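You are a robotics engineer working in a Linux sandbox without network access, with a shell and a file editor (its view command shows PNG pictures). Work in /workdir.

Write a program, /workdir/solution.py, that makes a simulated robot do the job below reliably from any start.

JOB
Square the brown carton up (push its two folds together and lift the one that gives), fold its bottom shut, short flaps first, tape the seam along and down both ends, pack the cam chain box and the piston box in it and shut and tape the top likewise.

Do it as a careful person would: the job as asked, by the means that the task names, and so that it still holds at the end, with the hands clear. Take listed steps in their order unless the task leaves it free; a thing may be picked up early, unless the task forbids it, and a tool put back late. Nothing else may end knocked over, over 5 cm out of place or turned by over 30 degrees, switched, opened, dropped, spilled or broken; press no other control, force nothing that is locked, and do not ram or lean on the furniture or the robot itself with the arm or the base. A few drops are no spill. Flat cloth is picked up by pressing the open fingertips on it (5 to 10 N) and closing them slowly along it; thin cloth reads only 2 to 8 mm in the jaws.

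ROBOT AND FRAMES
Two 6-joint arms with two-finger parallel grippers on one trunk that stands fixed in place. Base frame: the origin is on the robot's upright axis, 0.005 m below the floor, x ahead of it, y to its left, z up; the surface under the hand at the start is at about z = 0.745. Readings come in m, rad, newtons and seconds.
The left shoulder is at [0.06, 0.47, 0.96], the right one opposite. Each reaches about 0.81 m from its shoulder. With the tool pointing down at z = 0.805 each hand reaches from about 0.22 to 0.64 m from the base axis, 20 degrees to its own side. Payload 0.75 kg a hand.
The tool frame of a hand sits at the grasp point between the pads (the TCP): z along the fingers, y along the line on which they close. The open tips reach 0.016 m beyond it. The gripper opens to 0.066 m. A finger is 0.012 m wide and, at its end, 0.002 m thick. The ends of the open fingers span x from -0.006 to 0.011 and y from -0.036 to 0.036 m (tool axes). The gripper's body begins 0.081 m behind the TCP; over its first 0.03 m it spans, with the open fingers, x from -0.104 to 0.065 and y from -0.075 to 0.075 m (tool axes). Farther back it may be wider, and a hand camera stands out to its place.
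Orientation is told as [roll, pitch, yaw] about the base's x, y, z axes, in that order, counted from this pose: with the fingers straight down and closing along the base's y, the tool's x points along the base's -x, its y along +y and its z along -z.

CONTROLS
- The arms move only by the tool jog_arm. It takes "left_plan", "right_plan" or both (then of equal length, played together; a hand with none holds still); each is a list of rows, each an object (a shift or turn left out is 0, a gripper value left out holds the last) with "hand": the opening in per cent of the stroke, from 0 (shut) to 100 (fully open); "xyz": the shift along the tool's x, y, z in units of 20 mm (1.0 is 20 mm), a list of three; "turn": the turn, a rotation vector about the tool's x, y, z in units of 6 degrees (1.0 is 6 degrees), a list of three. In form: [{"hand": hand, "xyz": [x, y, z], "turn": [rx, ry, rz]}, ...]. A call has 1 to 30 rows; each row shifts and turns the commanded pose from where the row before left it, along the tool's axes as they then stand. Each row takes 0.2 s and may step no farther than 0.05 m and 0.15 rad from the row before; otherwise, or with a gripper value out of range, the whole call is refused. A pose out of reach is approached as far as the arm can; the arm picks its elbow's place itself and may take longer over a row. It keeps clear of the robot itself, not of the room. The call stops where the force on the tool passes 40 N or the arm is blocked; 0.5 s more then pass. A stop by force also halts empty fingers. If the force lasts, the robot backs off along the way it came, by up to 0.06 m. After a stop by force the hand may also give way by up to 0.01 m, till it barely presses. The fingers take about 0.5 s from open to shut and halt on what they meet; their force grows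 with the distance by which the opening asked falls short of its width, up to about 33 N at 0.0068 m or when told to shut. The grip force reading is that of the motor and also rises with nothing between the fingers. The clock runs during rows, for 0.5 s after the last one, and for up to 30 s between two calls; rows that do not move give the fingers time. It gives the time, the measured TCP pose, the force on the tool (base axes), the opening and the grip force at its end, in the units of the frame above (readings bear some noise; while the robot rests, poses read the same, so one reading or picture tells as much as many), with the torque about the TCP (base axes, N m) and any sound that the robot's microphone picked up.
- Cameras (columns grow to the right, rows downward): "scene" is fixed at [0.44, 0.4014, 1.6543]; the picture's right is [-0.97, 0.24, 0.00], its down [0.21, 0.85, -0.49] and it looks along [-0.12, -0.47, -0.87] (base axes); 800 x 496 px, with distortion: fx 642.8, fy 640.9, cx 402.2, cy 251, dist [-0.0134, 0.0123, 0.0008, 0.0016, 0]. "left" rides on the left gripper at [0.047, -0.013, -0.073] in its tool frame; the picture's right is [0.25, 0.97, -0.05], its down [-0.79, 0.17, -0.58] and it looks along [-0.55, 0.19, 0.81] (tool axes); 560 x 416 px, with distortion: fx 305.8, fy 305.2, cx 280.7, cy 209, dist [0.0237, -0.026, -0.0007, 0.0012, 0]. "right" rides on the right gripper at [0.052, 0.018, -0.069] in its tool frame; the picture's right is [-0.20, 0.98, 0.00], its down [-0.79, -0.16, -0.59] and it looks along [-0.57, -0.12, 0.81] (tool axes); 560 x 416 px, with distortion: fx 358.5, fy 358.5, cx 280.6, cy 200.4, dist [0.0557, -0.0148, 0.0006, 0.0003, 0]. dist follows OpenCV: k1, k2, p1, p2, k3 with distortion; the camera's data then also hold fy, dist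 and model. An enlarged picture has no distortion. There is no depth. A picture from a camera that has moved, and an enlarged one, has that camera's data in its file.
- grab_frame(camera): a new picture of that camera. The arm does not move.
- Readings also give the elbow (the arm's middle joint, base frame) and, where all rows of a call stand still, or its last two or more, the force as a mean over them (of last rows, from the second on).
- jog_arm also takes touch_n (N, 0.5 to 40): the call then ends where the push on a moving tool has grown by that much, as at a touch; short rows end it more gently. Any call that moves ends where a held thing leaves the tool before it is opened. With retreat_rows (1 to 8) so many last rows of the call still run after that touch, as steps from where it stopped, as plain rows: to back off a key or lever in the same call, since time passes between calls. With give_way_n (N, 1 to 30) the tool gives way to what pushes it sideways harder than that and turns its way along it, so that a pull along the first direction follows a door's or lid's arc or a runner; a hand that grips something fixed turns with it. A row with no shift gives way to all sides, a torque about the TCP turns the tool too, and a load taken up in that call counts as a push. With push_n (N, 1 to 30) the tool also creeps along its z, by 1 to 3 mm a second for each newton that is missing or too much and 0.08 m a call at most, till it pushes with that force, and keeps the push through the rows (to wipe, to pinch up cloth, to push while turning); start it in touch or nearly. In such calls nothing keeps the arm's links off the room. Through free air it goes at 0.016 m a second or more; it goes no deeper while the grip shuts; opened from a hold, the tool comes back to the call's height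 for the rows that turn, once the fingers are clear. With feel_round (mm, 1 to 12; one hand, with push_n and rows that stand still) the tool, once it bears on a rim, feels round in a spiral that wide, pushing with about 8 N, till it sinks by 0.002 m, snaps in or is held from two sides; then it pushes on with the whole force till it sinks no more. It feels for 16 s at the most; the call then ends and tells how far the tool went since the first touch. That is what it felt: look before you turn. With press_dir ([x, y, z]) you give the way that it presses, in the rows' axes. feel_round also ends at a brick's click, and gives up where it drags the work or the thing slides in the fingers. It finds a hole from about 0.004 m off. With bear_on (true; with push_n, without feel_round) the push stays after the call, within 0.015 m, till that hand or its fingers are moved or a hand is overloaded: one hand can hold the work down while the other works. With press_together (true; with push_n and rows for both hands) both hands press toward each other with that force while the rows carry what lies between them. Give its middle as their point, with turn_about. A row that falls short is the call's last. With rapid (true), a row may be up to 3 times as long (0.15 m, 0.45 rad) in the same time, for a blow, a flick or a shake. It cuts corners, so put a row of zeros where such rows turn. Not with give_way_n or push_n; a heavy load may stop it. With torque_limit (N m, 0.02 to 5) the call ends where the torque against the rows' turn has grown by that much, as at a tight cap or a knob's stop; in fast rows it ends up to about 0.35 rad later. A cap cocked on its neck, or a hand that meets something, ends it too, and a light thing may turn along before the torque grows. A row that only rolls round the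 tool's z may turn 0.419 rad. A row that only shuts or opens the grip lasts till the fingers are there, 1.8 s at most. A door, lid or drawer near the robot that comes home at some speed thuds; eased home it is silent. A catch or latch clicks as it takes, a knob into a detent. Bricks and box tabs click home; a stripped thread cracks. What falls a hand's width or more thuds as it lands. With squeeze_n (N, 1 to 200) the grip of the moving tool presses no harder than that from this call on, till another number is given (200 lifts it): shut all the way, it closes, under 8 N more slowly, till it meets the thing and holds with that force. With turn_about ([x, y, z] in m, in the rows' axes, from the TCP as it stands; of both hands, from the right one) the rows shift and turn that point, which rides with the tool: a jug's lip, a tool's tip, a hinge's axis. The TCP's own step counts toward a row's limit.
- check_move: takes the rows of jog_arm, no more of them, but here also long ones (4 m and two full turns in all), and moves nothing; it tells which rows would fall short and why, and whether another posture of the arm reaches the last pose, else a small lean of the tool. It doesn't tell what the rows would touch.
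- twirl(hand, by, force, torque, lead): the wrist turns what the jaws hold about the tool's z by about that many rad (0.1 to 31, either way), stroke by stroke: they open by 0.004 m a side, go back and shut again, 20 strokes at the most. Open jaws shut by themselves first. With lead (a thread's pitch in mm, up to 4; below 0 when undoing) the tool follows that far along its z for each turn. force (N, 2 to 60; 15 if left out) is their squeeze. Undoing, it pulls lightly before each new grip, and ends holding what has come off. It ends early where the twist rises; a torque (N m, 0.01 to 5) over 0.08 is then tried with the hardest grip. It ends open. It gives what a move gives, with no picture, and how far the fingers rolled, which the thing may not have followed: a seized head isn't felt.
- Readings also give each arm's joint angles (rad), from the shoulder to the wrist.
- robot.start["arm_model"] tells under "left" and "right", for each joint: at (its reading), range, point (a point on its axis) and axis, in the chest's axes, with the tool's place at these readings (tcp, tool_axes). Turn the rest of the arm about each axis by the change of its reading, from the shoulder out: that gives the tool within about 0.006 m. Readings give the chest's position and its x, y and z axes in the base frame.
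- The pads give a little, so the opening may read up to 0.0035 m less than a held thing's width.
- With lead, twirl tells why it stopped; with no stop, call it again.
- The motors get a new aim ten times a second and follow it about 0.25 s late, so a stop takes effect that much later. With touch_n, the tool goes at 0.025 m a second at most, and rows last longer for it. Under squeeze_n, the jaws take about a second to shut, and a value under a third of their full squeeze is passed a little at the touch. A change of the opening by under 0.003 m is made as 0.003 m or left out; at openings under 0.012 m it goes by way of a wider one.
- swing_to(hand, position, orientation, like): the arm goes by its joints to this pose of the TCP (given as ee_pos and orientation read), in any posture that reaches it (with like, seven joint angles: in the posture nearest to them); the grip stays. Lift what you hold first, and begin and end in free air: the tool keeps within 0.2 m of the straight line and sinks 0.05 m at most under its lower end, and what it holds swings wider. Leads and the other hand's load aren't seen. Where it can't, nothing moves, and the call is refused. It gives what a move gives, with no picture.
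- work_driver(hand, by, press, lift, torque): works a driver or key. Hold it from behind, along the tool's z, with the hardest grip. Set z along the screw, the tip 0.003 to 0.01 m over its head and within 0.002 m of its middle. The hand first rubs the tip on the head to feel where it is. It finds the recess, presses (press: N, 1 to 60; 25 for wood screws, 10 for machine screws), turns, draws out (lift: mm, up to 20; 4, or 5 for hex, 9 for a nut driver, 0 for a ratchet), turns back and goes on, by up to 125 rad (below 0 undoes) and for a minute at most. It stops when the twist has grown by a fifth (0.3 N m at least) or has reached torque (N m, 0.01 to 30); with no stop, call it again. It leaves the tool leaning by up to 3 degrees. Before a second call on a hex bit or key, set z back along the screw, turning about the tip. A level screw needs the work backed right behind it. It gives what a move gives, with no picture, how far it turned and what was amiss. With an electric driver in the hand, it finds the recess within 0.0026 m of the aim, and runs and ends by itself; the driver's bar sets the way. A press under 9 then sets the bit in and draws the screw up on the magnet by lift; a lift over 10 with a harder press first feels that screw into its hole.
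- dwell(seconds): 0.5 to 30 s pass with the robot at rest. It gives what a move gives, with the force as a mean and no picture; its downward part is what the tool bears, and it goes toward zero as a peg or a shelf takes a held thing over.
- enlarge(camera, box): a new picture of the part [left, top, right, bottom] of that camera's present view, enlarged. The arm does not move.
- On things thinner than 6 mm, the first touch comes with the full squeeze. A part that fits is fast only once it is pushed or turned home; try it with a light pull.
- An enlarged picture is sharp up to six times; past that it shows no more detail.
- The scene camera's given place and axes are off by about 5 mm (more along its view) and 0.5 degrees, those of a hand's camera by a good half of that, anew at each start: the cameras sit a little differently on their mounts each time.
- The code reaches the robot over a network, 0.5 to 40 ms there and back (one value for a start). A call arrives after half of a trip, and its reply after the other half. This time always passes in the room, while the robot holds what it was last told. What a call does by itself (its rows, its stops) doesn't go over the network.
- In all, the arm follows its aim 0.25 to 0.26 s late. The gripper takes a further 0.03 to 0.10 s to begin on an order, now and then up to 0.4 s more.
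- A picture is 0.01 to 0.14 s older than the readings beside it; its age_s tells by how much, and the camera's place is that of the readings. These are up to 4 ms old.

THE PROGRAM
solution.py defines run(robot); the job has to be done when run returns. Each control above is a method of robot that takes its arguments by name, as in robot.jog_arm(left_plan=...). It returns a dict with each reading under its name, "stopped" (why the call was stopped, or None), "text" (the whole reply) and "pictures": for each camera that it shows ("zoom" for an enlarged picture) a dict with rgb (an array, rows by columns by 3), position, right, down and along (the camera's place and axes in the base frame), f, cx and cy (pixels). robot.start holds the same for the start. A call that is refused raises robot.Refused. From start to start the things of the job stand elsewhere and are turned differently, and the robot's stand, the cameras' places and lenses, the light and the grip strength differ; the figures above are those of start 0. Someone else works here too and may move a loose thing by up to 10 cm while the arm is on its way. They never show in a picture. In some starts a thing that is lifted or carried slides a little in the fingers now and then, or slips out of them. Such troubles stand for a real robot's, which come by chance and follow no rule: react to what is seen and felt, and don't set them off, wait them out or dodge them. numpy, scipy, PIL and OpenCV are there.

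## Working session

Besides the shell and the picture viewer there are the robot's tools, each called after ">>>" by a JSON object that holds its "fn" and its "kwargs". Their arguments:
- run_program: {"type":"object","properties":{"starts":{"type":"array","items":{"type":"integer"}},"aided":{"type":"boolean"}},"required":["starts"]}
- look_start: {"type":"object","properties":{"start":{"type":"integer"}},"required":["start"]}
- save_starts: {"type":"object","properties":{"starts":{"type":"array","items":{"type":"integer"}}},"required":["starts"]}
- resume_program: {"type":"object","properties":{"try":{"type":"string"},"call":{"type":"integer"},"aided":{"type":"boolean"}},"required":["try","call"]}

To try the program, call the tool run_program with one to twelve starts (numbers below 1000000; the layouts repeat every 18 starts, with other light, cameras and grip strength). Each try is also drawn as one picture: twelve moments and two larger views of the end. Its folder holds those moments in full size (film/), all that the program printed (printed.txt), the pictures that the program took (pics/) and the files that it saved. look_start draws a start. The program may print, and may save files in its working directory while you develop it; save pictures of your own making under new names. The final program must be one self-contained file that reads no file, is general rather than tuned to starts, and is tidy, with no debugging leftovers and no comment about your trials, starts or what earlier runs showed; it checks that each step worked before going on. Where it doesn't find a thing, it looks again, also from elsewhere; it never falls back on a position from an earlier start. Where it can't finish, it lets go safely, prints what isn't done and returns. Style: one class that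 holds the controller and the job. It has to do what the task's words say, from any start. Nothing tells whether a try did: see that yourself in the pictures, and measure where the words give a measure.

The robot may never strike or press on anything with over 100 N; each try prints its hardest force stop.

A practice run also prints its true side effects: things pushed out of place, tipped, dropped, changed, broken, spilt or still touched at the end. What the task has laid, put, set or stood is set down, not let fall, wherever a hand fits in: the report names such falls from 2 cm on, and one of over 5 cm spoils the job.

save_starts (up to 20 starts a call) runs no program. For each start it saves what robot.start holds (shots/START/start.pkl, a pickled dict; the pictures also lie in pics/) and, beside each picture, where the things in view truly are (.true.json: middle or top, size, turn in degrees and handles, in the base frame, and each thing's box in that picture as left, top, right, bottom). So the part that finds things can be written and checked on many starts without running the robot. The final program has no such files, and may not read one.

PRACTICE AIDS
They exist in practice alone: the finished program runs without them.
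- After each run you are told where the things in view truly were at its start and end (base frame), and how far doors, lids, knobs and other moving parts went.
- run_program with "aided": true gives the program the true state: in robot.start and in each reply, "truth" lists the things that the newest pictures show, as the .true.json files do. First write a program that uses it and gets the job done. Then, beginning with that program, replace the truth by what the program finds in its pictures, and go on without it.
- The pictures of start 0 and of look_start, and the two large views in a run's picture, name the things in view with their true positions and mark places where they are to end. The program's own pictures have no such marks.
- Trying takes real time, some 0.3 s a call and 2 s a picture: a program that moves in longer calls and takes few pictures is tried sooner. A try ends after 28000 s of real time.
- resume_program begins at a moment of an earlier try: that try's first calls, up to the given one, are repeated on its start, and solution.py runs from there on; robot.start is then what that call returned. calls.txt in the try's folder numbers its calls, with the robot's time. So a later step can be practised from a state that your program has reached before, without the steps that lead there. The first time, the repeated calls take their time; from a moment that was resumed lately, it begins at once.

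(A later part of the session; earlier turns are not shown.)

```bash
cd /workdir && sed -n 1,420p solution.py
```

```text
"""Squares up a flat carton, shuts and tapes its bottom, packs two boxes and shuts and tapes its top.

Lengths are in metres. A pose is a pair (position, rotation matrix) in the base frame. The carton's
level axes are u (along its seam, toward the robot's right) and v (across it, away from the robot).
A step that fails raises RuntimeError.
"""
import functools
import itertools
from types import SimpleNamespace

import cv2
import numpy as np
from scipy import sparse
from scipy.spatial import KDTree
from scipy.spatial.transform import Rotation

X, Y, Z = np.eye(3)
DEG = np.pi / 180
ORIGIN = np.zeros(3), np.eye(3)

# The robot
HANDS = ("left", "right")
SIDE = {"left": 1, "right": -1}
OTHER = {"left": "right", "right": "left"}
SHOULDER = {hand: np.array([0.06, 0.47 * SIDE[hand], 0.96]) for hand in HANDS}
DRAWN_BASE = {hand: (SHOULDER[hand], np.eye(3)) for hand in HANDS}  # as the readings have it
JOINT_SIGN = {"left": np.array([-1, 1, 1, -1, 1, -1]), "right": np.ones(6)}
JOINT_LOW = np.array([-3.054, -1.815, 0.035, -3.054, -1.8326, -3.054])
JOINT_HIGH = np.array([3.054, 1.2217, 3.1067, 3.054, 2.199, 3.054])
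UPPER_ARM = np.array([0.0595, 0, 0.3])
FOREARM = 0.3
WRIST_TO_TCP = 0.1997
EASY_REACH, FULL_REACH = 0.55, 0.585  # from the shoulder to the wrist
JOINT_FRICTION = np.array([3.6, 10.8, 5.9, 3.5, 4.8, 5]) * 1e-3  # rad by which an unloaded joint stops short
LOAD_FRICTION = 0.2  # the share of its load that a joint loses to friction
JOINT_SAG = np.array([0, 3.5, 1.95, 9.7, 5.7, 8.6]) * 1e-3  # rad per N m of the arm's own weight
JOINT_STIFFNESS = np.array([123, 135, 200, 30, 68, 25])  # N m per rad
TOOL_DOWN = np.diag([-1.0, 1, -1])
FINGERTIP = np.array([0.003, 0, 0.016])
FINGER_CORNERS = np.array([(-5, -1, 18), (10, -1, 18), (-5, 4, 18), (10, 4, 18),
                           (-31, -2, -56), (29, -2, -56), (-31, 20, -56), (29, 20, -56)]) * 1e-3
DECK = (np.array([0, 0, 0.81]), np.eye(3), np.array([0.185, 0.6, 0.025]))

# What the self-calibration expects: the spread of the joints' offsets, of their play, of the arms' bases and the cameras' mounts
OFFSET_SPREAD = np.array([15, 12, 8, 50, 15, 30]) * 1e-3
PLAY_SPREAD = np.array([1, 1, 1.5, 3, 2, 3]) * 1e-3
BASE_SPREAD = np.repeat((0.0015, 0.004), 3)
MOUNT_SPREAD = {"left": (0.003, 0.005), "right": (0.003, 0.005), "scene": (0.01, 0.01)}
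SURVEY = {  # a camera's place, its roll in degrees and the sign of the wrist's bend: postures that tell the offsets apart
    "left": [(0.4, 0.1, 1.05, -90, 1), (0.2, 0.1, 0.95, 180, 1), (0.4, 0, 1.15, 90, 1), (0.2, 0.4, 1.05, 90, 1),
             (0.3, 0.3, 1.05, 90, 1), (0.3, 0.3, 1.05, -90, -1), (0.3, 0.3, 1.3, -90, -1)],
    "right": [(0.2, 0.1, 1.05, -90, 1), (0.4, -0.3, 1.15, 180, 1), (0.4, -0.4, 1.05, 180, 1), (0.2, -0.6, 0.95, 180, 1),
              (0.4, -0.4, 1.15, 0, 1), (0.2, 0.1, 1.05, -90, -1), (0.4, -0.4, 1.15, 0, -1)]}

TRIES = 4  # of each stage of the job
FOUND = 0.5  # the share of a thing's outline that must lie on edges in the pictures

# The carton, measured from the middle of its walls
HALF_LENGTH, HALF_WIDTH, HALF_HEIGHT = 0.1235, 0.0885, 0.0535
LONG_WALL, SHORT_WALL, FLAP = 0.24, 0.17, 0.086
CARD, FLAP_REACH = 0.0035, 0.137
HINGES = 0.0505, 0.047  # of the long flaps and of the short ones
BENCH_X = 0.34, 0.395  # how far ahead of the robot it is shut, at least and at most
OUTERMOST = np.array([  # for each of the two: how far the carton and the hands reach out from there, and how high
    [(156, -422, 151), (190, -350, 120), (212, -300, 78), (145, -270, 0), (145, 0, 0), (145, 190, 0), (193, 193, 137)],
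    [(188, -409, 93), (287, -367, 187), (231, -279, 50), (145, -270, 0), (145, 0, 0), (145, 190, 0), (193, 193, 137)]]) * 1e-3
MIDDLE_HEIGHT = {"lying": HALF_WIDTH, "bottom up": FLAP_REACH, "top up": HALF_HEIGHT}

# The tape gun, in its own axes: x from the handle to the nose, z up from the plate that it lies on
GUN_HALF = np.array([0.1535, 0.0625, 0.029])
GUN_GRIP = np.array([-0.048, -0.0175, -0.003])
GUN_TOE = np.array([0.146, -0.058, -0.029])
GUN_IN_TOOL = np.diag([1.0, -1, -1])
ROLL = np.array([0.0365, 0.009, 0])
ROLLER = np.array([0.1412, -0.0505, 0])
ROLL_RADIUS, HUB_RADIUS, ROLLER_RADIUS, TAPE_HALF = 0.054, 0.0377, 0.012, 0.024
HANDLE, HANDLE_HALF = np.array([-0.088, -0.0175, -0.001]), np.array([0.0655, 0.011, 0.017])

# The other things: the boxes' sizes and colours, and the half sizes of the leaflet's face and how far it leans back
BOXES = {"cam chain box": (np.array([0.106, 0.05, 0.027]), "red"), "piston box": (np.array([0.072, 0.052, 0.05]), "blue")}
BOX_LEANS = 18, 0, -18, 30, 42  # degrees by which the hand may lean along a box that it holds; it packs with the first
LEAFLET_HALF, LEAFLET_LEAN = np.array([0.001, 0.21, 0.15]), 30
CLUTTER_HEIGHT = 0.07  # of whatever else is seen to stand on the table


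# ---------------------------------------------------------------------------------- geometry
def vec(*values):
    return np.array(values, float)


def norm(a):
    return np.linalg.norm(a, axis=-1)


def unit(a):
    return a / np.linalg.norm(a, axis=-1, keepdims=True)


def rot(vector):
    """The rotation matrix of a rotation vector."""
    return cv2.Rodrigues(np.asarray(vector, float))[0]


def rotvec(matrix):
    return Rotation.from_matrix(matrix).as_rotvec()


def wrap(angle):
    return (angle + np.pi) % (2 * np.pi) - np.pi


def level(a):
    return a * vec(1, 1, 0)


def heading(a):
    return np.arctan2(a[1], a[0])


def toward(a, b, degrees):
    """The direction a, turned by so many degrees toward the direction b at right angles to it."""
    return a * np.cos(degrees * DEG) + b * np.sin(degrees * DEG)


def frame(z, x):
    """The rotation with this z axis whose x axis is nearest to x."""
    z = unit(z)
    y = unit(np.cross(z, x))
    return np.column_stack([np.cross(y, z), y, z])


def tip_at(point, rotation):
    """The tool pose that has the fingertips at this point."""
    return point - rotation @ FINGERTIP, rotation


def composed(outer, inner):
    """A pose that is given in the axes of another, in the axes in which that one is given."""
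    return outer[0] + outer[1] @ inner[0], outer[1] @ inner[1]


def nudged(pose, change):
    """The pose after a shift along its own axes and a turn about them, given as six numbers."""
    return composed(pose, (change[:3], rot(change[3:6])))


def shifted(pose, shift):
    return pose[0] + shift, pose[1]


def between(a, b, count):
    """So many evenly spaced poses after a, the last one being b."""
    turn = rotvec(b[1] @ a[1].T)
    return [(a[0] + (b[0] - a[0]) * t, rot(turn * t) @ a[1]) for t in np.arange(1, count + 1) / count]


def steps_between(a, b, step, turn):
    return int(max(norm(b[0] - a[0]) / step, norm(rotvec(b[1] @ a[1].T)) / turn) - 1e-6) + 1


def block_distance(balls, block):
    """How far each ball (x, y, z, radius) is from a block (middle, rotation, half sizes)."""
    middle, rotation, half = block
    out = abs((balls[:, :3] - middle) @ rotation) - half
    return norm(np.maximum(out, 0)) + np.minimum(out.max(1), 0) - balls[:, 3]


def distance(points, block):
    """How far the nearest of the points is from a block."""
    return block_distance(np.c_[points, np.zeros(len(points))], block).min()


def with_fingers(block):
    """A box's block with the room that the open fingers need round it."""
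    return *block[:2], block[2] + vec(0, 0.02, 0.1)


# ---------------------------------------------------------------------------------- arm model
def chain(base, q):
    """The tool's pose, and a point and the axis of every joint, for an arm whose shoulder has the pose base."""
    shoulder, turn = base[0], base[1] @ rot(Z * q[0])
    upper = turn @ rot(Y * q[1])
    elbow = shoulder + upper @ UPPER_ARM
    fore = upper @ rot(Y * q[2])
    wrist = elbow + FOREARM * fore[:, 2]
    rolled = fore @ rot(Z * q[3])
    tool = rolled @ rot(Y * q[4]) @ rot(Z * q[5])
    points = np.array([shoulder, shoulder, elbow, wrist, wrist, wrist])
    axes = np.array([turn[:, 2], turn[:, 1], turn[:, 1], fore[:, 2], rolled[:, 1], tool[:, 2]])
    return (wrist + WRIST_TO_TCP * tool[:, 2], tool), points, axes


def forward(base, q):
    return chain(base, q)[0]


def jacobian(base, q):
    (tcp, _), points, axes = chain(base, q)
    return np.hstack([np.cross(axes, tcp - points), axes]).T


def inverse(base, pose):
    """The joint angles that give this pose with the elbow up: one set for each way of the wrist."""
    wrist = (pose[0] - WRIST_TO_TCP * pose[1][:, 2] - base[0]) @ base[1]
    upper, crook = norm(UPPER_ARM), np.arctan2(UPPER_ARM[0], UPPER_ARM[2])
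    cosine = (wrist @ wrist - upper ** 2 - FOREARM ** 2) / (2 * upper * FOREARM)
    if abs(cosine) > 0.99:
        return []
    bend = np.arccos(cosine)
    q1, q3 = heading(wrist), bend + crook
    q2 = np.arctan2(norm(wrist[:2]), wrist[2]) - np.arctan2(FOREARM * np.sin(bend), upper + FOREARM * cosine) - crook
    rest = (base[1] @ rot(Z * q1) @ rot(Y * (q2 + q3))).T @ pose[1]
    q4, q5, q6 = heading(rest[:, 2]), np.arccos(np.clip(rest[2, 2], -1, 1)), np.arctan2(rest[2, 1], -rest[2, 0])
    return [vec(q1, q2, q3, q4, q5, q6), vec(q1, q2, q3, wrap(q4 + np.pi), -q5, wrap(q6 + np.pi))]


def weight_torque(base, q):
    """The torque that the arm's own weight puts on each joint."""
    (_, tool), points, axes = chain(base, q)
    shoulder, elbow, wrist = points[1:4]
    masses = vec(0, 0.8, 0.32, 0.41, 0.115, 0.6)
    places = np.array([shoulder, shoulder + 0.69 * (elbow - shoulder), elbow + 0.35 * (wrist - elbow),
                       elbow + 0.84 * (wrist - elbow), wrist + 0.047 * tool[:, 2], wrist + tool @ vec(-0.025, 0, 0.11)])
    moments = np.array([masses[j:] @ (places[j:] - points[j]) for j in range(6)])
    return (axes * np.cross(moments, -9.81 * Z)).sum(1)


def pressing(base, pose, force, point=FINGERTIP):
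    """The aim with which the soft arm, held at this pose, presses with this force at a point of the tool."""
    give = np.zeros(6)
    for q in inverse(base, pose)[:1]:
        slope = jacobian(base, q)
        give = slope @ (slope.T @ np.r_[force, np.cross(pose[1] @ point, force)] / JOINT_STIFFNESS)
    return pose[0] + give[:3], rot(give[3:]) @ pose[1]


def gripper_balls(opening):
    """Balls (x, y, z, radius) in the tool's axes that cover the gripper and its cameras."""
    finger = [(-0.001, 0.001, 0.014, 0.002), (0.007, 0.001, 0.014, 0.002), (-0.003, 0.002, 0.003, 0.005),
              (0.007, 0.002, 0.003, 0.005), (-0.007, 0.004, -0.012, 0.007), (0.008, 0.004, -0.012, 0.007),
              (-0.013, 0.006, -0.03, 0.009), (0.011, 0.006, -0.03, 0.009), (-0.019, 0.009, -0.052, 0.012),
              (0.017, 0.009, -0.052, 0.012), (0, 0.009, -0.07, 0.02)]
    balls = [(x, side * (opening / 2 + y), z, r) for side in (-1, 1) for x, y, z, r in finger]
    balls += [(x, y, -0.096, 0.016) for x in (-0.008, 0.008) for y in np.linspace(-0.062, 0.062, 7)]
    balls += [(-0.02, 0, -0.108, 0.031), (-0.094, 0, -0.112, 0.031), (-0.06, 0, -0.125, 0.016),
              (0.05, -0.012, -0.071, 0.016), (0.05, 0.012, -0.071, 0.016), (0, 0, -0.15, 0.032), (0, 0, -0.2, 0.04)]
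    return np.array(balls)


def swept(balls, poses):
    """Balls that are given in the tool's axes, at each of these poses of the tool."""
    return np.vstack([np.c_[position + balls[:, :3] @ rotation.T, balls[:, 3]] for position, rotation in poses])


def box_balls(half):
    """Balls in the tool's axes that cover a box in the jaws."""
    return np.array([[x, 0, 0.009, norm(half[1:])] for x in (-0.03, 0, 0.03)])


def stretch(hand, way):
    """How far the wrist gets from the shoulder along a way."""
    return max(norm(position - WRIST_TO_TCP * rotation[:, 2] - SHOULDER[hand]) for position, rotation in way)


# ---------------------------------------------------------------------------------- pictures
def skew(a):
    return np.cross(np.eye(3), a[..., None, :])


def project(view, points):
    """The pixels at which points appear in a view, and their depths."""
    local = (points - view.eye) @ view.axes
    depth = local[..., 2]
    return local[..., :2] / np.maximum(depth, 0.02)[..., None] * view.focal + view.centre, depth


def rays(view, pixels):
    flat = (pixels - view.centre) / view.focal
    return unit(flat @ view.axes[:, :2].T + view.axes[:, 2])


def match_features(views):
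    """Points seen in three views or more: their rough places, and rows of (view, point, column, row)."""
    sift, pixels, looks = cv2.SIFT_create(2000, contrastThreshold=0.02), [], []
    for view in views:
        keys, look = sift.detectAndCompute(cv2.cvtColor(view.rgb, cv2.COLOR_RGB2GRAY), view.clear)
        pixels.append(np.array([key.pt for key in keys]).reshape(-1, 2) - 0.25)
        looks.append(np.sqrt(look / look.sum(1, keepdims=True)) if len(keys) > 2 else np.zeros((2, 128), "f4"))
    first = np.cumsum([0, *map(len, pixels)])
    links = [np.zeros((0, 2), int)]
    for (i, a), (j, b) in itertools.combinations(enumerate(views), 2):
        pairs = np.array([(best.queryIdx, best.trainIdx) for best, second in cv2.BFMatcher().knnMatch(looks[i], looks[j], k=2)
                          if best.distance < 0.75 * second.distance], int).reshape(-1, 2)
        ray_a, ray_b, base = rays(a, pixels[i][pairs[:, 0]]), rays(b, pixels[j][pairs[:, 1]]), b.eye - a.eye
        pairs = pairs[abs(np.cross(ray_a, ray_b) @ base) < 0.02 + 0.15 * norm(base)]
        if len(pairs) >= 14:
            flat_a, flat_b = (pixels[i][pairs[:, 0]] - a.centre) / a.focal, (pixels[j][pairs[:, 1]] - b.centre) / b.focal
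            agree = cv2.findEssentialMat(flat_a, flat_b, np.eye(3), cv2.RANSAC, 0.999, 0.003)[1]
            if agree is not None and agree.sum() >= 14:
                links.append(pairs[agree.ravel() > 0] + first[[i, j]])
    links = np.vstack(links)
    graph = sparse.coo_matrix((np.ones(len(links)), links.T), shape=(first[-1], first[-1]))
    track = sparse.csgraph.connected_components(graph, directed=False)[1]
    seen_in, pixels = np.repeat(np.arange(len(views)), np.diff(first)), np.vstack(pixels)
    points, sightings = [], []
    for label in np.flatnonzero(np.bincount(track) >= 3):
        members = np.flatnonzero(track == label)
        across = np.array([np.eye(3) - np.outer(ray, ray) for ray in (rays(views[seen_in[m]], pixels[m]) for m in members)])
        if len(set(seen_in[members])) == len(members) and np.linalg.eigvalsh(across.sum(0))[0] > 0.03:
            sightings += [(seen_in[m], len(points), *pixels[m]) for m in members]
            points.append(np.linalg.solve(across.sum(0), sum(part @ views[i].eye for part, i in zip(across, seen_in[members]))))
    return np.array(points), np.array(sightings)


def edge_distances(view):
    """For each of twelve directions, how far every pixel is from an edge that runs about that way."""
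    if view.edges is None:
        red, green, blue = cv2.split(np.log(view.rgb.astype("f4") + 12))
        layers = [cv2.GaussianBlur(layer, (0, 0), blur) for layer, blur in
                  (((red + green + blue) / 3, 0.8), (2.5 * (red - green), 1.2), (1.5 * (green - blue), 1.2))]
        slopes = np.array([cv2.Sobel(layer, -1, 1, 0) + 1j * cv2.Sobel(layer, -1, 0, 1) for layer in layers]) / 8
        slope = np.sqrt((slopes ** 2).sum(0)) * 1000
        weakest = max(12, 2.5 * np.median(abs(slope[view.clear > 0])))
        found = (cv2.Canny(slope.real.astype("i2"), slope.imag.astype("i2"), weakest, 2 * weakest, L2gradient=True) > 0) & (view.clear > 0)
        view.edges = np.array([cv2.distanceTransform(np.uint8(~found | (abs(np.cos(np.angle(slope) - way)) > 0.27)), cv2.DIST_L2, 3).clip(0, 999)
                               for way in np.arange(12) * np.pi / 12], "f2")
    return view.edges


def hidden(eye, points, blocks):
    """Which points lie behind one of the blocks."""
    behind = np.zeros(len(points), bool)
    for middle, rotation, half in blocks:
        start, ray = (eye - middle) @ rotation, (points - eye) @ rotation + 1e-12
        crossings = (np.multiply.outer((-1, 1), half - 0.0003)[:, None] - start) / ray
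        enters, leaves = crossings.min(0).max(1), crossings.max(0).min(1)
        behind |= (0 < enters) & (enters < np.minimum(leaves, 1))
    return behind


def lookup(layer, pixels):
    column, row = np.moveaxis(np.rint(np.clip(pixels, 0, vec(*layer.shape[1::-1]) - 1)).astype(int), -1, 0)
    return layer[row, column]


def sighted(view, shape):
    """Which strokes of a shape show in a view, and their directions, their weights and how far they may be off."""
    middles, ends, normals = shape[0].swapaxes(0, 1)
    pixels, depth = project(view, middles)
    run = 2 * (project(view, ends)[0] - pixels)
    shown = (depth > 0.03) & (abs(((normals - middles) * unit(middles - view.eye)).sum(1)) < 1)
    shown[shown] = ~hidden(view.eye, middles[shown], shape[1])
    return shown, heading(run.T)[shown], np.minimum(norm(run), 10)[shown], np.maximum(1, view.near / depth[shown])


def edge_gap(view, pixels, way):
    """How far strokes at these pixels are from an edge that runs their way, and whether the pixels are clear."""
    column, row = np.moveaxis(np.rint(np.clip(pixels, 0, vec(*view.clear.shape[::-1]) - 1)).astype(int), -1, 0)
    return edge_distances(view)[np.rint(way * 12 / np.pi).astype(int) % 12, row, column].astype("f4"), view.clear[row, column]


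def support(view, pixels, way, reach):
    """From 1 for a stroke on an edge to 0 for one that is so many pixels off, and whether its pixel is clear."""
    gap, clear = edge_gap(view, pixels, way)
    return np.maximum(1 - gap / reach, 0), clear


def exposure(views, shape):
    """How many pixels of a shape's outline the views have in sight."""
    total = 0
    for view in views:
        shown, _, weight, _ = sighted(view, shape)
        total += weight @ lookup(view.clear, project(view, shape[0][shown, 0])[0])
    return total


def agreement(views, shape):
    """The share of a shape's outline that lies on edges in the views; it is lower where little of it shows."""
    met = seen = 0
    for view in views:
        shown, way, weight, slack = sighted(view, shape)
        near, clear = support(view, project(view, shape[0][shown, 0])[0], way, 2.2 * slack)
        met, seen = met + weight @ (clear * (near > 0)), seen + weight @ clear
    return met / (seen + 40)


def linearised(views, model, values, spread):
    """For each view: the pixels of the strokes that show, how they move with each value, and what sighted tells of them."""
    shape = model(values)
    middles = np.array([shape[0][:, 0]] + [(model(values + step) if step.any() else shape)[0][:, 0] for step in np.diag(0.1 * spread)])
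    for view in views:
        shown, way, weight, slack = sighted(view, shape)
        pixels = project(view, middles[:, shown])[0]
        yield view, pixels[0], (pixels[1:] - pixels[0]) / 0.1, way, weight * lookup(view.clear, pixels[0]), slack


def refine(views, model, values, spread):
    """The values near these with which the shape model(values) lies best on the views' edges.

    A random search finds the right edges, and least squares then settle on them.
    """
    random, spread, change = np.random.default_rng(0), vec(*spread), np.zeros(len(values))
    for scale, reach in ((1, 10), (0.5, 6), (0.25, 3.5)):
        parts = list(linearised(views, model, values + change * spread, spread))
        mean, variance = np.zeros(len(values)), np.eye(len(values)) * scale ** 2
        for _ in range(4):
            tries = random.multivariate_normal(mean, variance, 120)
            score = sum(support(view, pixels + np.tensordot(tries, slope, 1), way, reach * slack)[0] @ weight
                        for view, pixels, slope, way, weight, slack in parts) - ((change + tries) ** 2).sum(1)
            best = tries[np.argsort(-score)[:15]]
            mean, variance = best.mean(0), 0.85 * (best - mean).T @ (best - mean) / len(best) + 0.15 * variance
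        change += mean
    for reach in (2, 1.5, 1.2, 1.2):
        normal, pull = np.eye(len(values)), -change
        for view, pixels, slope, way, weight, slack in linearised(views, model, values + change * spread, spread):
            across = np.c_[-np.sin(way), np.cos(way)]
            behind, gap, ahead = edge_gap(view, pixels + np.multiply.outer((-1.5, 0, 1.5), across), way)[0]
            trust = weight / 30 / slack ** 2 / (1 + (gap / reach / slack) ** 2) ** 2
            effect = (slope * across).sum(2)
            normal, pull = normal + effect * trust @ effect.T, pull + effect @ (trust * gap * np.sign(behind - ahead))
```

```bash
cd /workdir && sed -n 1,340p parts/30_job.py
```

```text
    # ------------------------------------------------------------------------------ the boxes
    def box_grasp(self, block, leans):
        """The left hand's way down to a box, clear of the deck and leaning along the box by one of these angles, or None."""
        middle, rotation, half = block
        tcp, balls = level(middle) + (self.table + half[2] + 0.009) * Z, np.vstack([box_balls(half), gripper_balls(0.066)])
        outward = rotation[:, 0] * np.sign(rotation[:, 0] @ (tcp - SHOULDER["left"]))
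        rotations = [frame(toward(-Z, along, lean), -along) for lean in leans for along in (outward, -outward)]
        ways = [[(tcp - 0.09 * rotation[:, 2], rotation), (tcp, rotation)] for rotation in rotations]
        return self.best_way("left", [way for way in ways if stretch("left", way) < FULL_REACH
                                      and block_distance(swept(balls, between(*way, 4)), DECK).min() > 0.012])

    def is_at_hand(self, block):
        return norm(level(block[0] - SHOULDER["left"])) < 0.6 and self.box_grasp(block, BOX_LEANS[:1]) is not None

    def pick_box(self, name, leans):
        self.find(name)
        way = self.box_grasp(self.blocks[name], leans)
        if way is None:
            raise RuntimeError(f"the {name} is out of reach")
        self.travel("left", way, grip=100)
        half = self.blocks[name][2]
        self.move_to("left", shifted(way[1], (half[2] + 0.014) * way[1][1][:, 2] / way[1][1][2, 2]))
        self.confirm(name, ["left"])
        self.ease_down("left", way[1])
        self.grip("left", 0, squeeze=10)
        if abs(self.opening("left") - 2 * half[1]) > 0.008:
            self.grip("left", 100)
            raise RuntimeError(f"the fingers missed the {name}")
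        self.carried["left"] = name, self.blocks.pop(name), way
        self.held["left"] = box_balls(half)
        self.move_to("left", way[0])
        return half

    def release(self, hand, block=None):
        """Opens the fingers; what they held is now at this block, or else about where it was taken."""
        name, origin, _ = self.carried.pop(hand)
        self.blocks[name], self.held[hand], self.load[hand] = block or origin, np.zeros((0, 4)), (0, np.zeros(3))
        self.grip(hand, 100)

    def work_room(self):
        """The blocks that the flat carton passes through, and those that the left hand needs beside the carton."""
        middle, rotation, half = self.blocks["carton"]
        place = self.open_place() + self.table * Z
        passage = [(*pose, half + vec(0.012, 0.012, 0.1)) for pose in between((middle, rotation), (place, rot(-Z * 90 * DEG)), 5)]
        return passage + [(place + (0.5 + low) * Z, np.eye(3), vec(ahead, aside, 0.5)) for ahead, aside, low in
                          ((0.155, 0.225, 0), (0.065, 0.375, 0), (0.078, 0.385, 0.042), (0.078, 0.48, 0.053), (0.16, 0.38, 0.062))]

    def is_aside(self, block):
        """Whether a box is out of the way and within easy reach."""
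        return all(distance(outline(block), room) > 0 for room in self.work_room()) and self.is_at_hand(block)

    def beside(self, name):
        """Points along the edges of the carton and of the other box."""
        return np.vstack([outline(block) for other, block in self.blocks.items() if other in ("carton", *BOXES) and other != name])

    def parkings(self, name):
        """Blocks where a box is out of the way, each after its cost: none where it lies, little where it is roomy and near."""
        here, _, half = self.blocks[name]
        points = level(np.vstack([self.taken.data, outline(self.blocks.get("leaflet", DECK))])) + self.table * Z
        options, work_room = [(0, self.blocks[name])] if self.is_aside(self.blocks[name]) else [], self.work_room()
        askew = -70, -50, -30, -12, 12, 30, 50, 70, 90  # a box in line with the arm could straighten the wrist
        for middle in map(np.array, itertools.product(np.arange(0.28, 0.65, 0.01), np.arange(0.09, 0.6, 0.01), here[2:])):
            outward = level(middle - SHOULDER["left"])
            for turn in askew * int(self.taken.query(level(middle))[0] > 0.035):
                block = middle, rot(Z * (heading(outward) + turn * DEG)), half
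                reach = min(middle[0] - 0.276, norm(outward) - 0.25, min(0.592, 0.55 + 0.06 * np.cos(turn * DEG)) - norm(outward))
                room = 3 * min(reach, *(distance(outline(block), needed) for needed in work_room))
                if room > 0 and (room := min(room, distance(points, with_fingers(block)), 0.035)) > 0:
                    options.append(((1 + 0.6 * norm(middle - here) + abs(turn) / 900) / room, block))
        options.sort(key=lambda option: option[0])
        return options[:150] + options[150::len(options) // 200 + 1]

    def parking(self):
        """Picks the best pair of places for the boxes. Gives a box whose place is free, that block, and the leans that serve."""
        names = [name for name in reversed(BOXES) if name in self.blocks]
        options = {name: self.parkings(name) for name in names}
        others = {name: self.beside(name) for name in names}
        picks = {name: [lean for lean in BOX_LEANS if self.box_grasp(self.blocks[name], [lean])] for name in names}

        @functools.cache
        def leans(name, k):
            block = options[name][k][1]
            handy = all(self.is_at_hand((*shifted(block, 0.008 * error), block[2])) for error in (X, -X, Y, -Y))
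            return [lean for lean in picks[name] or BOX_LEANS if handy and self.box_grasp(block, [lean])]

        names.sort(key=lambda name: not picks[name])
        choices = itertools.product(*([(name, k, *option) for k, option in enumerate(options[name])] for name in names))
        for choice in sorted(choices, key=lambda choice: sum(place[2] for place in choice)):
            moves = [(name, k, block) for name, k, cost, block in choice if cost]
            apart = all(distance(outline(a[3]), with_fingers(b[3])) > 0.012 for a, b in itertools.permutations(choice, 2))
            for name, k, block in moves * apart:
                if distance(others[name], with_fingers(block)) > 0.008 and all(leans(*move[:2]) for move in moves):
                    return name, block, leans(name, k)
        raise RuntimeError("there is no room for the boxes")

    def park_box(self, name, block, leans):
        half = self.pick_box(name, leans)
        block = level(block[0]) + (self.table + half[2]) * Z, block[1], half
        way = self.box_grasp(block, [-np.arcsin(self.aim("left")[1][2, 0]) / DEG])
        if way is None:
            raise RuntimeError(f"the place for the {name} is out of reach")
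        way.insert(1, shifted(way[1], 0.06 * Z))
        self.travel("left", way)
        self.move_to("left", way[1])
        self.ease_down("left", way[2])
        self.release("left", block)
        self.move_to("left", *way[1::-1])

    def slide_box(self, name):
        """Slides a box that cannot be grasped where it lies to a free place where it can."""
        middle, rotation, half = self.blocks[name]
        points = np.vstack([self.taken.data + self.table * Z, self.beside(name)])

        def merit(shift):
            handy = self.is_at_hand((middle + shift - 0.03 * unit(shift), rotation, half))
            return handy + min(distance(points, with_fingers((middle + shift, rotation, half))), 0.02) - 0.05 * norm(shift)

        shift = max((length * toward(X, Y, angle) for length in (0.05, 0.08, 0.11, 0.15) for angle in range(0, 360, 20)), key=merit)
        self.drag(name, {"left": self.drag_way("left", middle, half[2] * Z - 0.01 * unit(shift), shift)})
        self.blocks[name] = middle + shift, rotation, half
        self.find(name)

    def make_room(self):
        """Moves one of the boxes toward where it is out of the way and within easy reach."""
        name, block, leans = self.parking()
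        if self.box_grasp(self.blocks[name], leans):
            self.park_box(name, block, leans)
        else:
            self.slide_box(name)

    def is_over_carton(self, point):
        return (abs((point - self.middle) @ np.c_[self.u, self.v]) < (HALF_LENGTH, HALF_WIDTH)).all()

    def is_packed(self, name):
        """Whether a patch of the box's colour stands out from the carton's floor."""
        floor = np.array([level(self.middle) + along * self.u + across * self.v + (self.table + 0.035) * Z
                          for along in np.linspace(-0.11, 0.11, 45) for across in np.linspace(-0.075, 0.075, 31)])
        for aside in (0, 0.04, -0.04):
            for view in self.look("left", self.middle - 0.1 * self.u + aside * self.v + 0.36 * Z, self.middle):
                pixels = project(view, floor)[0]
                clear = lookup(view.clear, pixels) > 0
                if clear.mean() > 0.6:
                    red, green, blue = np.log(lookup(cv2.blur(view.rgb, (3, 3)), pixels[clear]) + 6.0).T
                    hue, contrast = (blue - red, 0.85) if BOXES[name][1] == "blue" else (red - 2 * green + blue, 0.3)
                    return np.percentile(hue, 98) - np.median(hue) > contrast
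        raise RuntimeError("the carton's floor is not to be seen")

    def lay_in(self, name, lean):
        """Lays a box along one side of the carton's floor, clear of where the short flaps swing.

        The gripper's body is nearly as wide as the carton, so it stays in the middle and the hand leans.
        """
        self.rest("right")
        self.look("right", self.middle + 0.3 * self.u - 0.15 * self.v + 0.32 * Z, self.middle)
        half = self.pick_box(name, BOX_LEANS[:1])
        rotation = rot(lean * DEG * self.u) @ frame(toward(-Z, self.u, 18), -self.u)
        height = 0.008 + (half[2] + 0.009) * np.cos(lean * DEG) + half[1] * abs(np.sin(lean * DEG))
        down = level(self.middle) + 0.0955 * (rotation[:, 2] @ self.v) * self.v + (self.table + height) * Z, rotation
        way = [(down[0] + 0.21 * Z - 0.02 * self.u, rot(-22 * DEG * self.v) @ rotation), shifted(down, 0.06 * Z - 0.005 * self.u), down]
        self.travel("left", way)
        self.confirm("carton", ["right"])
        self.move_to("left", *way[1:], step=0.01)
        self.release("left")
        self.move_to("left", *way[1::-1], step=0.012)
        self.find("carton")

    def pack(self, name, lean):
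        if not self.is_packed(name):
            self.lay_in(name, lean)
            if not self.is_packed(name):
                raise RuntimeError(f"the {name} is not in the carton")
        self.packed.add(name)
        del self.blocks[name]

    # ------------------------------------------------------------------------------ squaring up
    def open_place(self):
        """Where the flat carton is opened: both hands reach its folds there, and the gun is not in their way."""
        x, y, _ = placed(gun_shape(), self.gun_home)[0][:, 0].T
        return vec(self.bench_x, max(-0.075, *(y + np.interp(abs(x - self.bench_x), (0.05, 0.09, 0.14, 0.17), (0.395, 0.36, 0.36, 0)))), 0)

    def floor(self):
        """The middle of the wall that the lying carton rests on."""
        return level(self.middle) - SHORT_WALL / 2 * np.cos(self.corner * DEG) * self.u + self.table * Z

    def drag_way(self, hand, middle, press, shift, turn=0):
        """The hand's way that shifts and turns a thing by pressing on it so far from its middle, or None."""
        points = [middle + shift * t + rot(Z * turn * t * t) @ press for t in np.linspace(0, 1, 7)]
        points = [points[0] + 0.06 * Z, *points, points[-1] + 0.06 * Z]
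        outward = [rot(Z * aside * DEG) @ unit(level(points[0] - SHOULDER[hand])) for aside in (0, 30, -30)]
        ways = [[tip_at(point, frame(toward(-Z, way, lean), -way)) for point in points] for lean in (15, 30, 45, -10) for way in outward]
        near = [block for name, block in self.blocks.items() if name in ("deck", *BOXES) and block[0] is not middle]
        clear = [way for way in ways if all(block_distance(swept(gripper_balls(0), way), block).min() > 0.003 for block in near)]
        return self.best_way(hand, clear) or self.best_way(hand, ways)

    def drag(self, name, ways):
        """Presses the fingertips on a thing and slides it along the hands' ways."""
        if not all(ways.values()):
            raise RuntimeError(f"the {name} is out of reach")
        for hand, way in ways.items():
            self.travel(hand, way, grip=0)
        self.confirm(name, HANDS)
        self.move({hand: [shifted(way[1], 0.008 * Z)] for hand, way in ways.items()}, step=0.008)
        self.press_down(ways, 0.003)
        for hand, way in ways.items():
            felt = (self.pose(hand)[0] - way[1][0]) * Z
            way[:-1] = [pressing(self.base[hand], shifted(pose, felt), -6 * Z) for pose in way[1:-1]]
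        self.move(ways, step=0.008)

    def drag_flat(self):
        """Slides the flat carton under the fingertips to where both hands can reach its folds."""
        shift, turn = self.open_place() - level(self.middle), wrap(-90 * DEG - heading(self.u))
        presses = {"left": -0.18 * self.u - 0.04 * self.v, "right": 0.085 * self.u + 0.006 * Z}
        for press in presses.values():  # the hands keep off the deck
            press += np.clip(0.32 - self.middle[0] - press[0], 0, 0.12 - press @ self.v) * self.v
        ways = {hand: self.drag_way(hand, self.middle, presses[hand], shift, turn) for hand in HANDS}
        reach = 0.68 if norm(shift) > 0.05 else 0.72
        if not all(ways[hand] and norm(level(ways[hand][0][0] - SHOULDER[hand])) < reach for hand in HANDS):
            # The nearer hand first brings it within the other's reach.
            hand, shift, turn = "left" if self.middle[1] > 0 else "right", 0.6 * shift, 0
            ways = {hand: self.drag_way(hand, self.middle, 0.003 * Z, shift)}
        self.drag("carton", ways)
        self.place_carton(self.middle + shift, rot(Z * turn) @ self.u)
        self.find("carton")

    def open_folds(self):
        """Pushes the two folds together and lifts the right one along its arc till the walls stand upright."""
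        floor, u, v, start = self.floor(), self.u, self.v, self.corner
        rotation = {hand: frame(toward(-Z, SIDE[hand] * u, 45), -v) for hand in HANDS}
        raised = dict.fromkeys(HANDS, 0)  # by how much a hand must aim higher to meet its fold

        def at_fold(hand, push, angle=start, height=0):
            diagonal = LONG_WALL * u + SHORT_WALL * toward(u, Z, angle)
            point = push * u + 0.004 * Z if hand == "left" else diagonal - push * unit(diagonal) + 0.005 * Z
            return tip_at(floor - LONG_WALL / 2 * u + point + (height + raised[hand]) * Z, rotation[hand])

        for hand in HANDS:
            self.travel(hand, [at_fold(hand, -0.022, height=0.07), at_fold(hand, -0.022, 2), at_fold(hand, 0.01, 90)], grip=0)
        self.confirm("carton", HANDS)
        self.doubts = [("lying", corner, self.folds) for corner in (2, 25, 55, 90, 120)]
        self.move({hand: [at_fold(hand, -0.022)] for hand in HANDS}, step=0.008)
        if start < 5:  # the folds are only a few millimetres high, so each hand feels for the table first
            self.press_down(HANDS, 0.003)
            wanted = {hand: self.tip(hand)[2] + {"left": 0.003, "right": 0.009}[hand] for hand in HANDS}
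            raised = {hand: self.tip(hand)[2] - self.table - 0.0015 for hand in HANDS}
            for push in (-0.022, -0.016, -0.01, -0.005):
                self.move({hand: [at_fold(hand, push)] for hand in HANDS}, step=0.003)
                raised = {hand: raised[hand] + 0.6 * (wanted[hand] - self.tip(hand)[2]) for hand in HANDS}
        self.move({"left": [at_fold("left", 0.005)], "right": [at_fold("right", 0)]}, step=0.004)
        push = 0.006
        for angle in start + vec(0, 0, 1, 2, 3, 5, 8, 12, 18, 25, 32):  # pushes hard, but short of the arms' force stop
            self.move_to("right", at_fold("right", push, angle), step=0.004)
            if abs(norm(self.tip("right") - self.tip("left") - LONG_WALL * u) - SHORT_WALL + 0.002) > 0.011:
                self.move_to("right", *[at_fold("right", 0, back) for back in np.linspace(angle, start, 3)], step=0.005)
                self.move({hand: [at_fold(hand, -0.03)] for hand in HANDS}, step=0.005)
                raise RuntimeError("the folds do not give")
            spare = 28 - max(map(self.force, HANDS))
            push = min(push + np.clip(spare / 2000, -0.004, 0.005), np.interp(angle, (10, 30), (0.028, 0.015)))
        self.move_to("right", *[at_fold("right", 0.01, angle) for angle in np.linspace(start + 32, 90, 5)[1:]], step=0.008)
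        self.corner = 90
        self.place_carton(floor, u)

    def set_creases(self):
        """Leans the walls well past upright, so that they do not spring back flat."""
        floor, u, v = self.floor(), self.u, self.v

        def on_top(angle, press):
            return tip_at(floor - 0.06 * u + SHORT_WALL * toward(u, Z, angle) + (0.007 - press) * Z, frame(toward(-Z, u, 37), -v))

        self.move_by("left", 0.05 * Z - 0.04 * u)
        self.travel("left", [on_top(94, -0.04), on_top(94, 0), on_top(130, 0)])
        self.move_to("left", on_top(94, 0.005), step=0.008)
        self.move_by("right", -0.06 * self.aim("right")[1][:, 2], step=0.01)
        self.move_to("left", *[on_top(angle, 0.004) for angle in (105, 115, 123, 130)], step=0.008)
        self.dwell(3)
        self.move_to("left", *[on_top(angle, 0.003) for angle in (123, 115, 105, 92)], step=0.008)
        self.move_by("left", 0.05 * Z, step=0.008)
        self.corner = 97

    def square_up(self):
        self.open_folds()
        self.set_creases()
        self.find("carton")

    # ------------------------------------------------------------------------------ turning the carton
    def work_place(self):
        """Where the carton is shut, and its heading: askew, so that each hand has a side and an end to itself."""
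        return vec(self.bench_x, np.interp(self.bench_x, BENCH_X, (-0.088, -0.072)), 0), np.interp(self.bench_x, BENCH_X, (-50.5, -47)) * DEG

    def turn_place(self):
        return vec(self.bench_x + 0.015, 0, 0), -90 * DEG

    def is_at(self, place, yaw, slack):
        return norm(level(self.middle - place)) < slack and abs(wrap(heading(self.u) - yaw)) * HALF_LENGTH < slack

    def clamp_and_move(self, clamp, stations, force):
        """Takes the carton's ends between the open hands, which squares it, goes through the stations and lets go.

        clamp(hand, station) gives the pose in which the hand touches its end and the way that it presses.
        """
        ways = {}
        for hand in ("right", "left"):
            touches = [clamp(hand, station) for station in stations]
            (first, inward), (last, back) = touches[0], touches[-1]
            ways[hand] = [shifted(first, 0.03 * Z - 0.035 * inward), shifted(first, -0.02 * inward), first,
                          *[pressing(self.base[hand], pose, force * direction) for pose, direction in touches],
                          last, shifted(last, -0.012 * back), shifted(last, 0.045 * Z - 0.035 * back)]
            self.travel(hand, ways[hand], grip=100)
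        self.confirm("carton", HANDS)
        self.move({hand: way[1:4] for hand, way in ways.items()}, step=0.005)
        self.move({hand: way[4:-3] for hand, way in ways.items()}, step=0.008, turn=0.08)
        self.move({hand: way[-3:] for hand, way in ways.items()}, step=0.006)

    def shift_carton(self, place, yaw):
        """Slides the carton to this place and heading, with two opposite corners caught between the open fingers."""

        def clamp(hand, station):
            share, lift = station
            axes = rot(Z * (heading(self.u) + share * wrap(yaw - heading(self.u))))
            inward, aside = SIDE[hand] * axes[:, 0], SIDE[hand] * axes[:, 1]
            corner = self.middle + share * level(place - self.middle) - HALF_LENGTH * inward + HALF_WIDTH * aside
            rotation = frame(toward(toward(inward, aside, -25), -Z, 36), -Z)
            return tip_at(corner + 0.011 * inward - 0.028 * aside + (0.03 + lift) * Z, rotation), toward(inward, aside, -25)

        self.clamp_and_move(clamp, [(0, 0), *[(share, 0.006) for share in np.linspace(0, 1, 7)], (1, 0)], force=4)
        self.place_carton(place, rot(Z * yaw) @ X)
        self.find("carton")

    def quarter_turn(self, posture):
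        """Rolls the carton about its length between the open hands: what faced the robot comes to face up."""
        rolls = (0, 90) if posture == "lying" else (-90, 0)  # the hands are level when the carton stands
        held = {"bottom up": vec(0, 0, 0.008), "lying": vec(0, -0.008, -0.01), "top up": vec(0, -0.028, 0.008)}[posture]
        place, yaw = self.turn_place()
        end = place + (self.table + MIDDLE_HEIGHT[posture]) * Z

        def clamp(hand, station):
            share, lifted = station
            axes = rot(Z * (heading(self.u) + share * wrap(yaw - heading(self.u))))
            point = self.middle + share * (end - self.middle) + axes @ rot(-X * share * 90 * DEG) @ held
            point = level(point) + (self.table + 0.2) * Z if lifted else point
            inward, roll = SIDE[hand] * axes[:, 0], np.interp(share, (0, 1), rolls)
```

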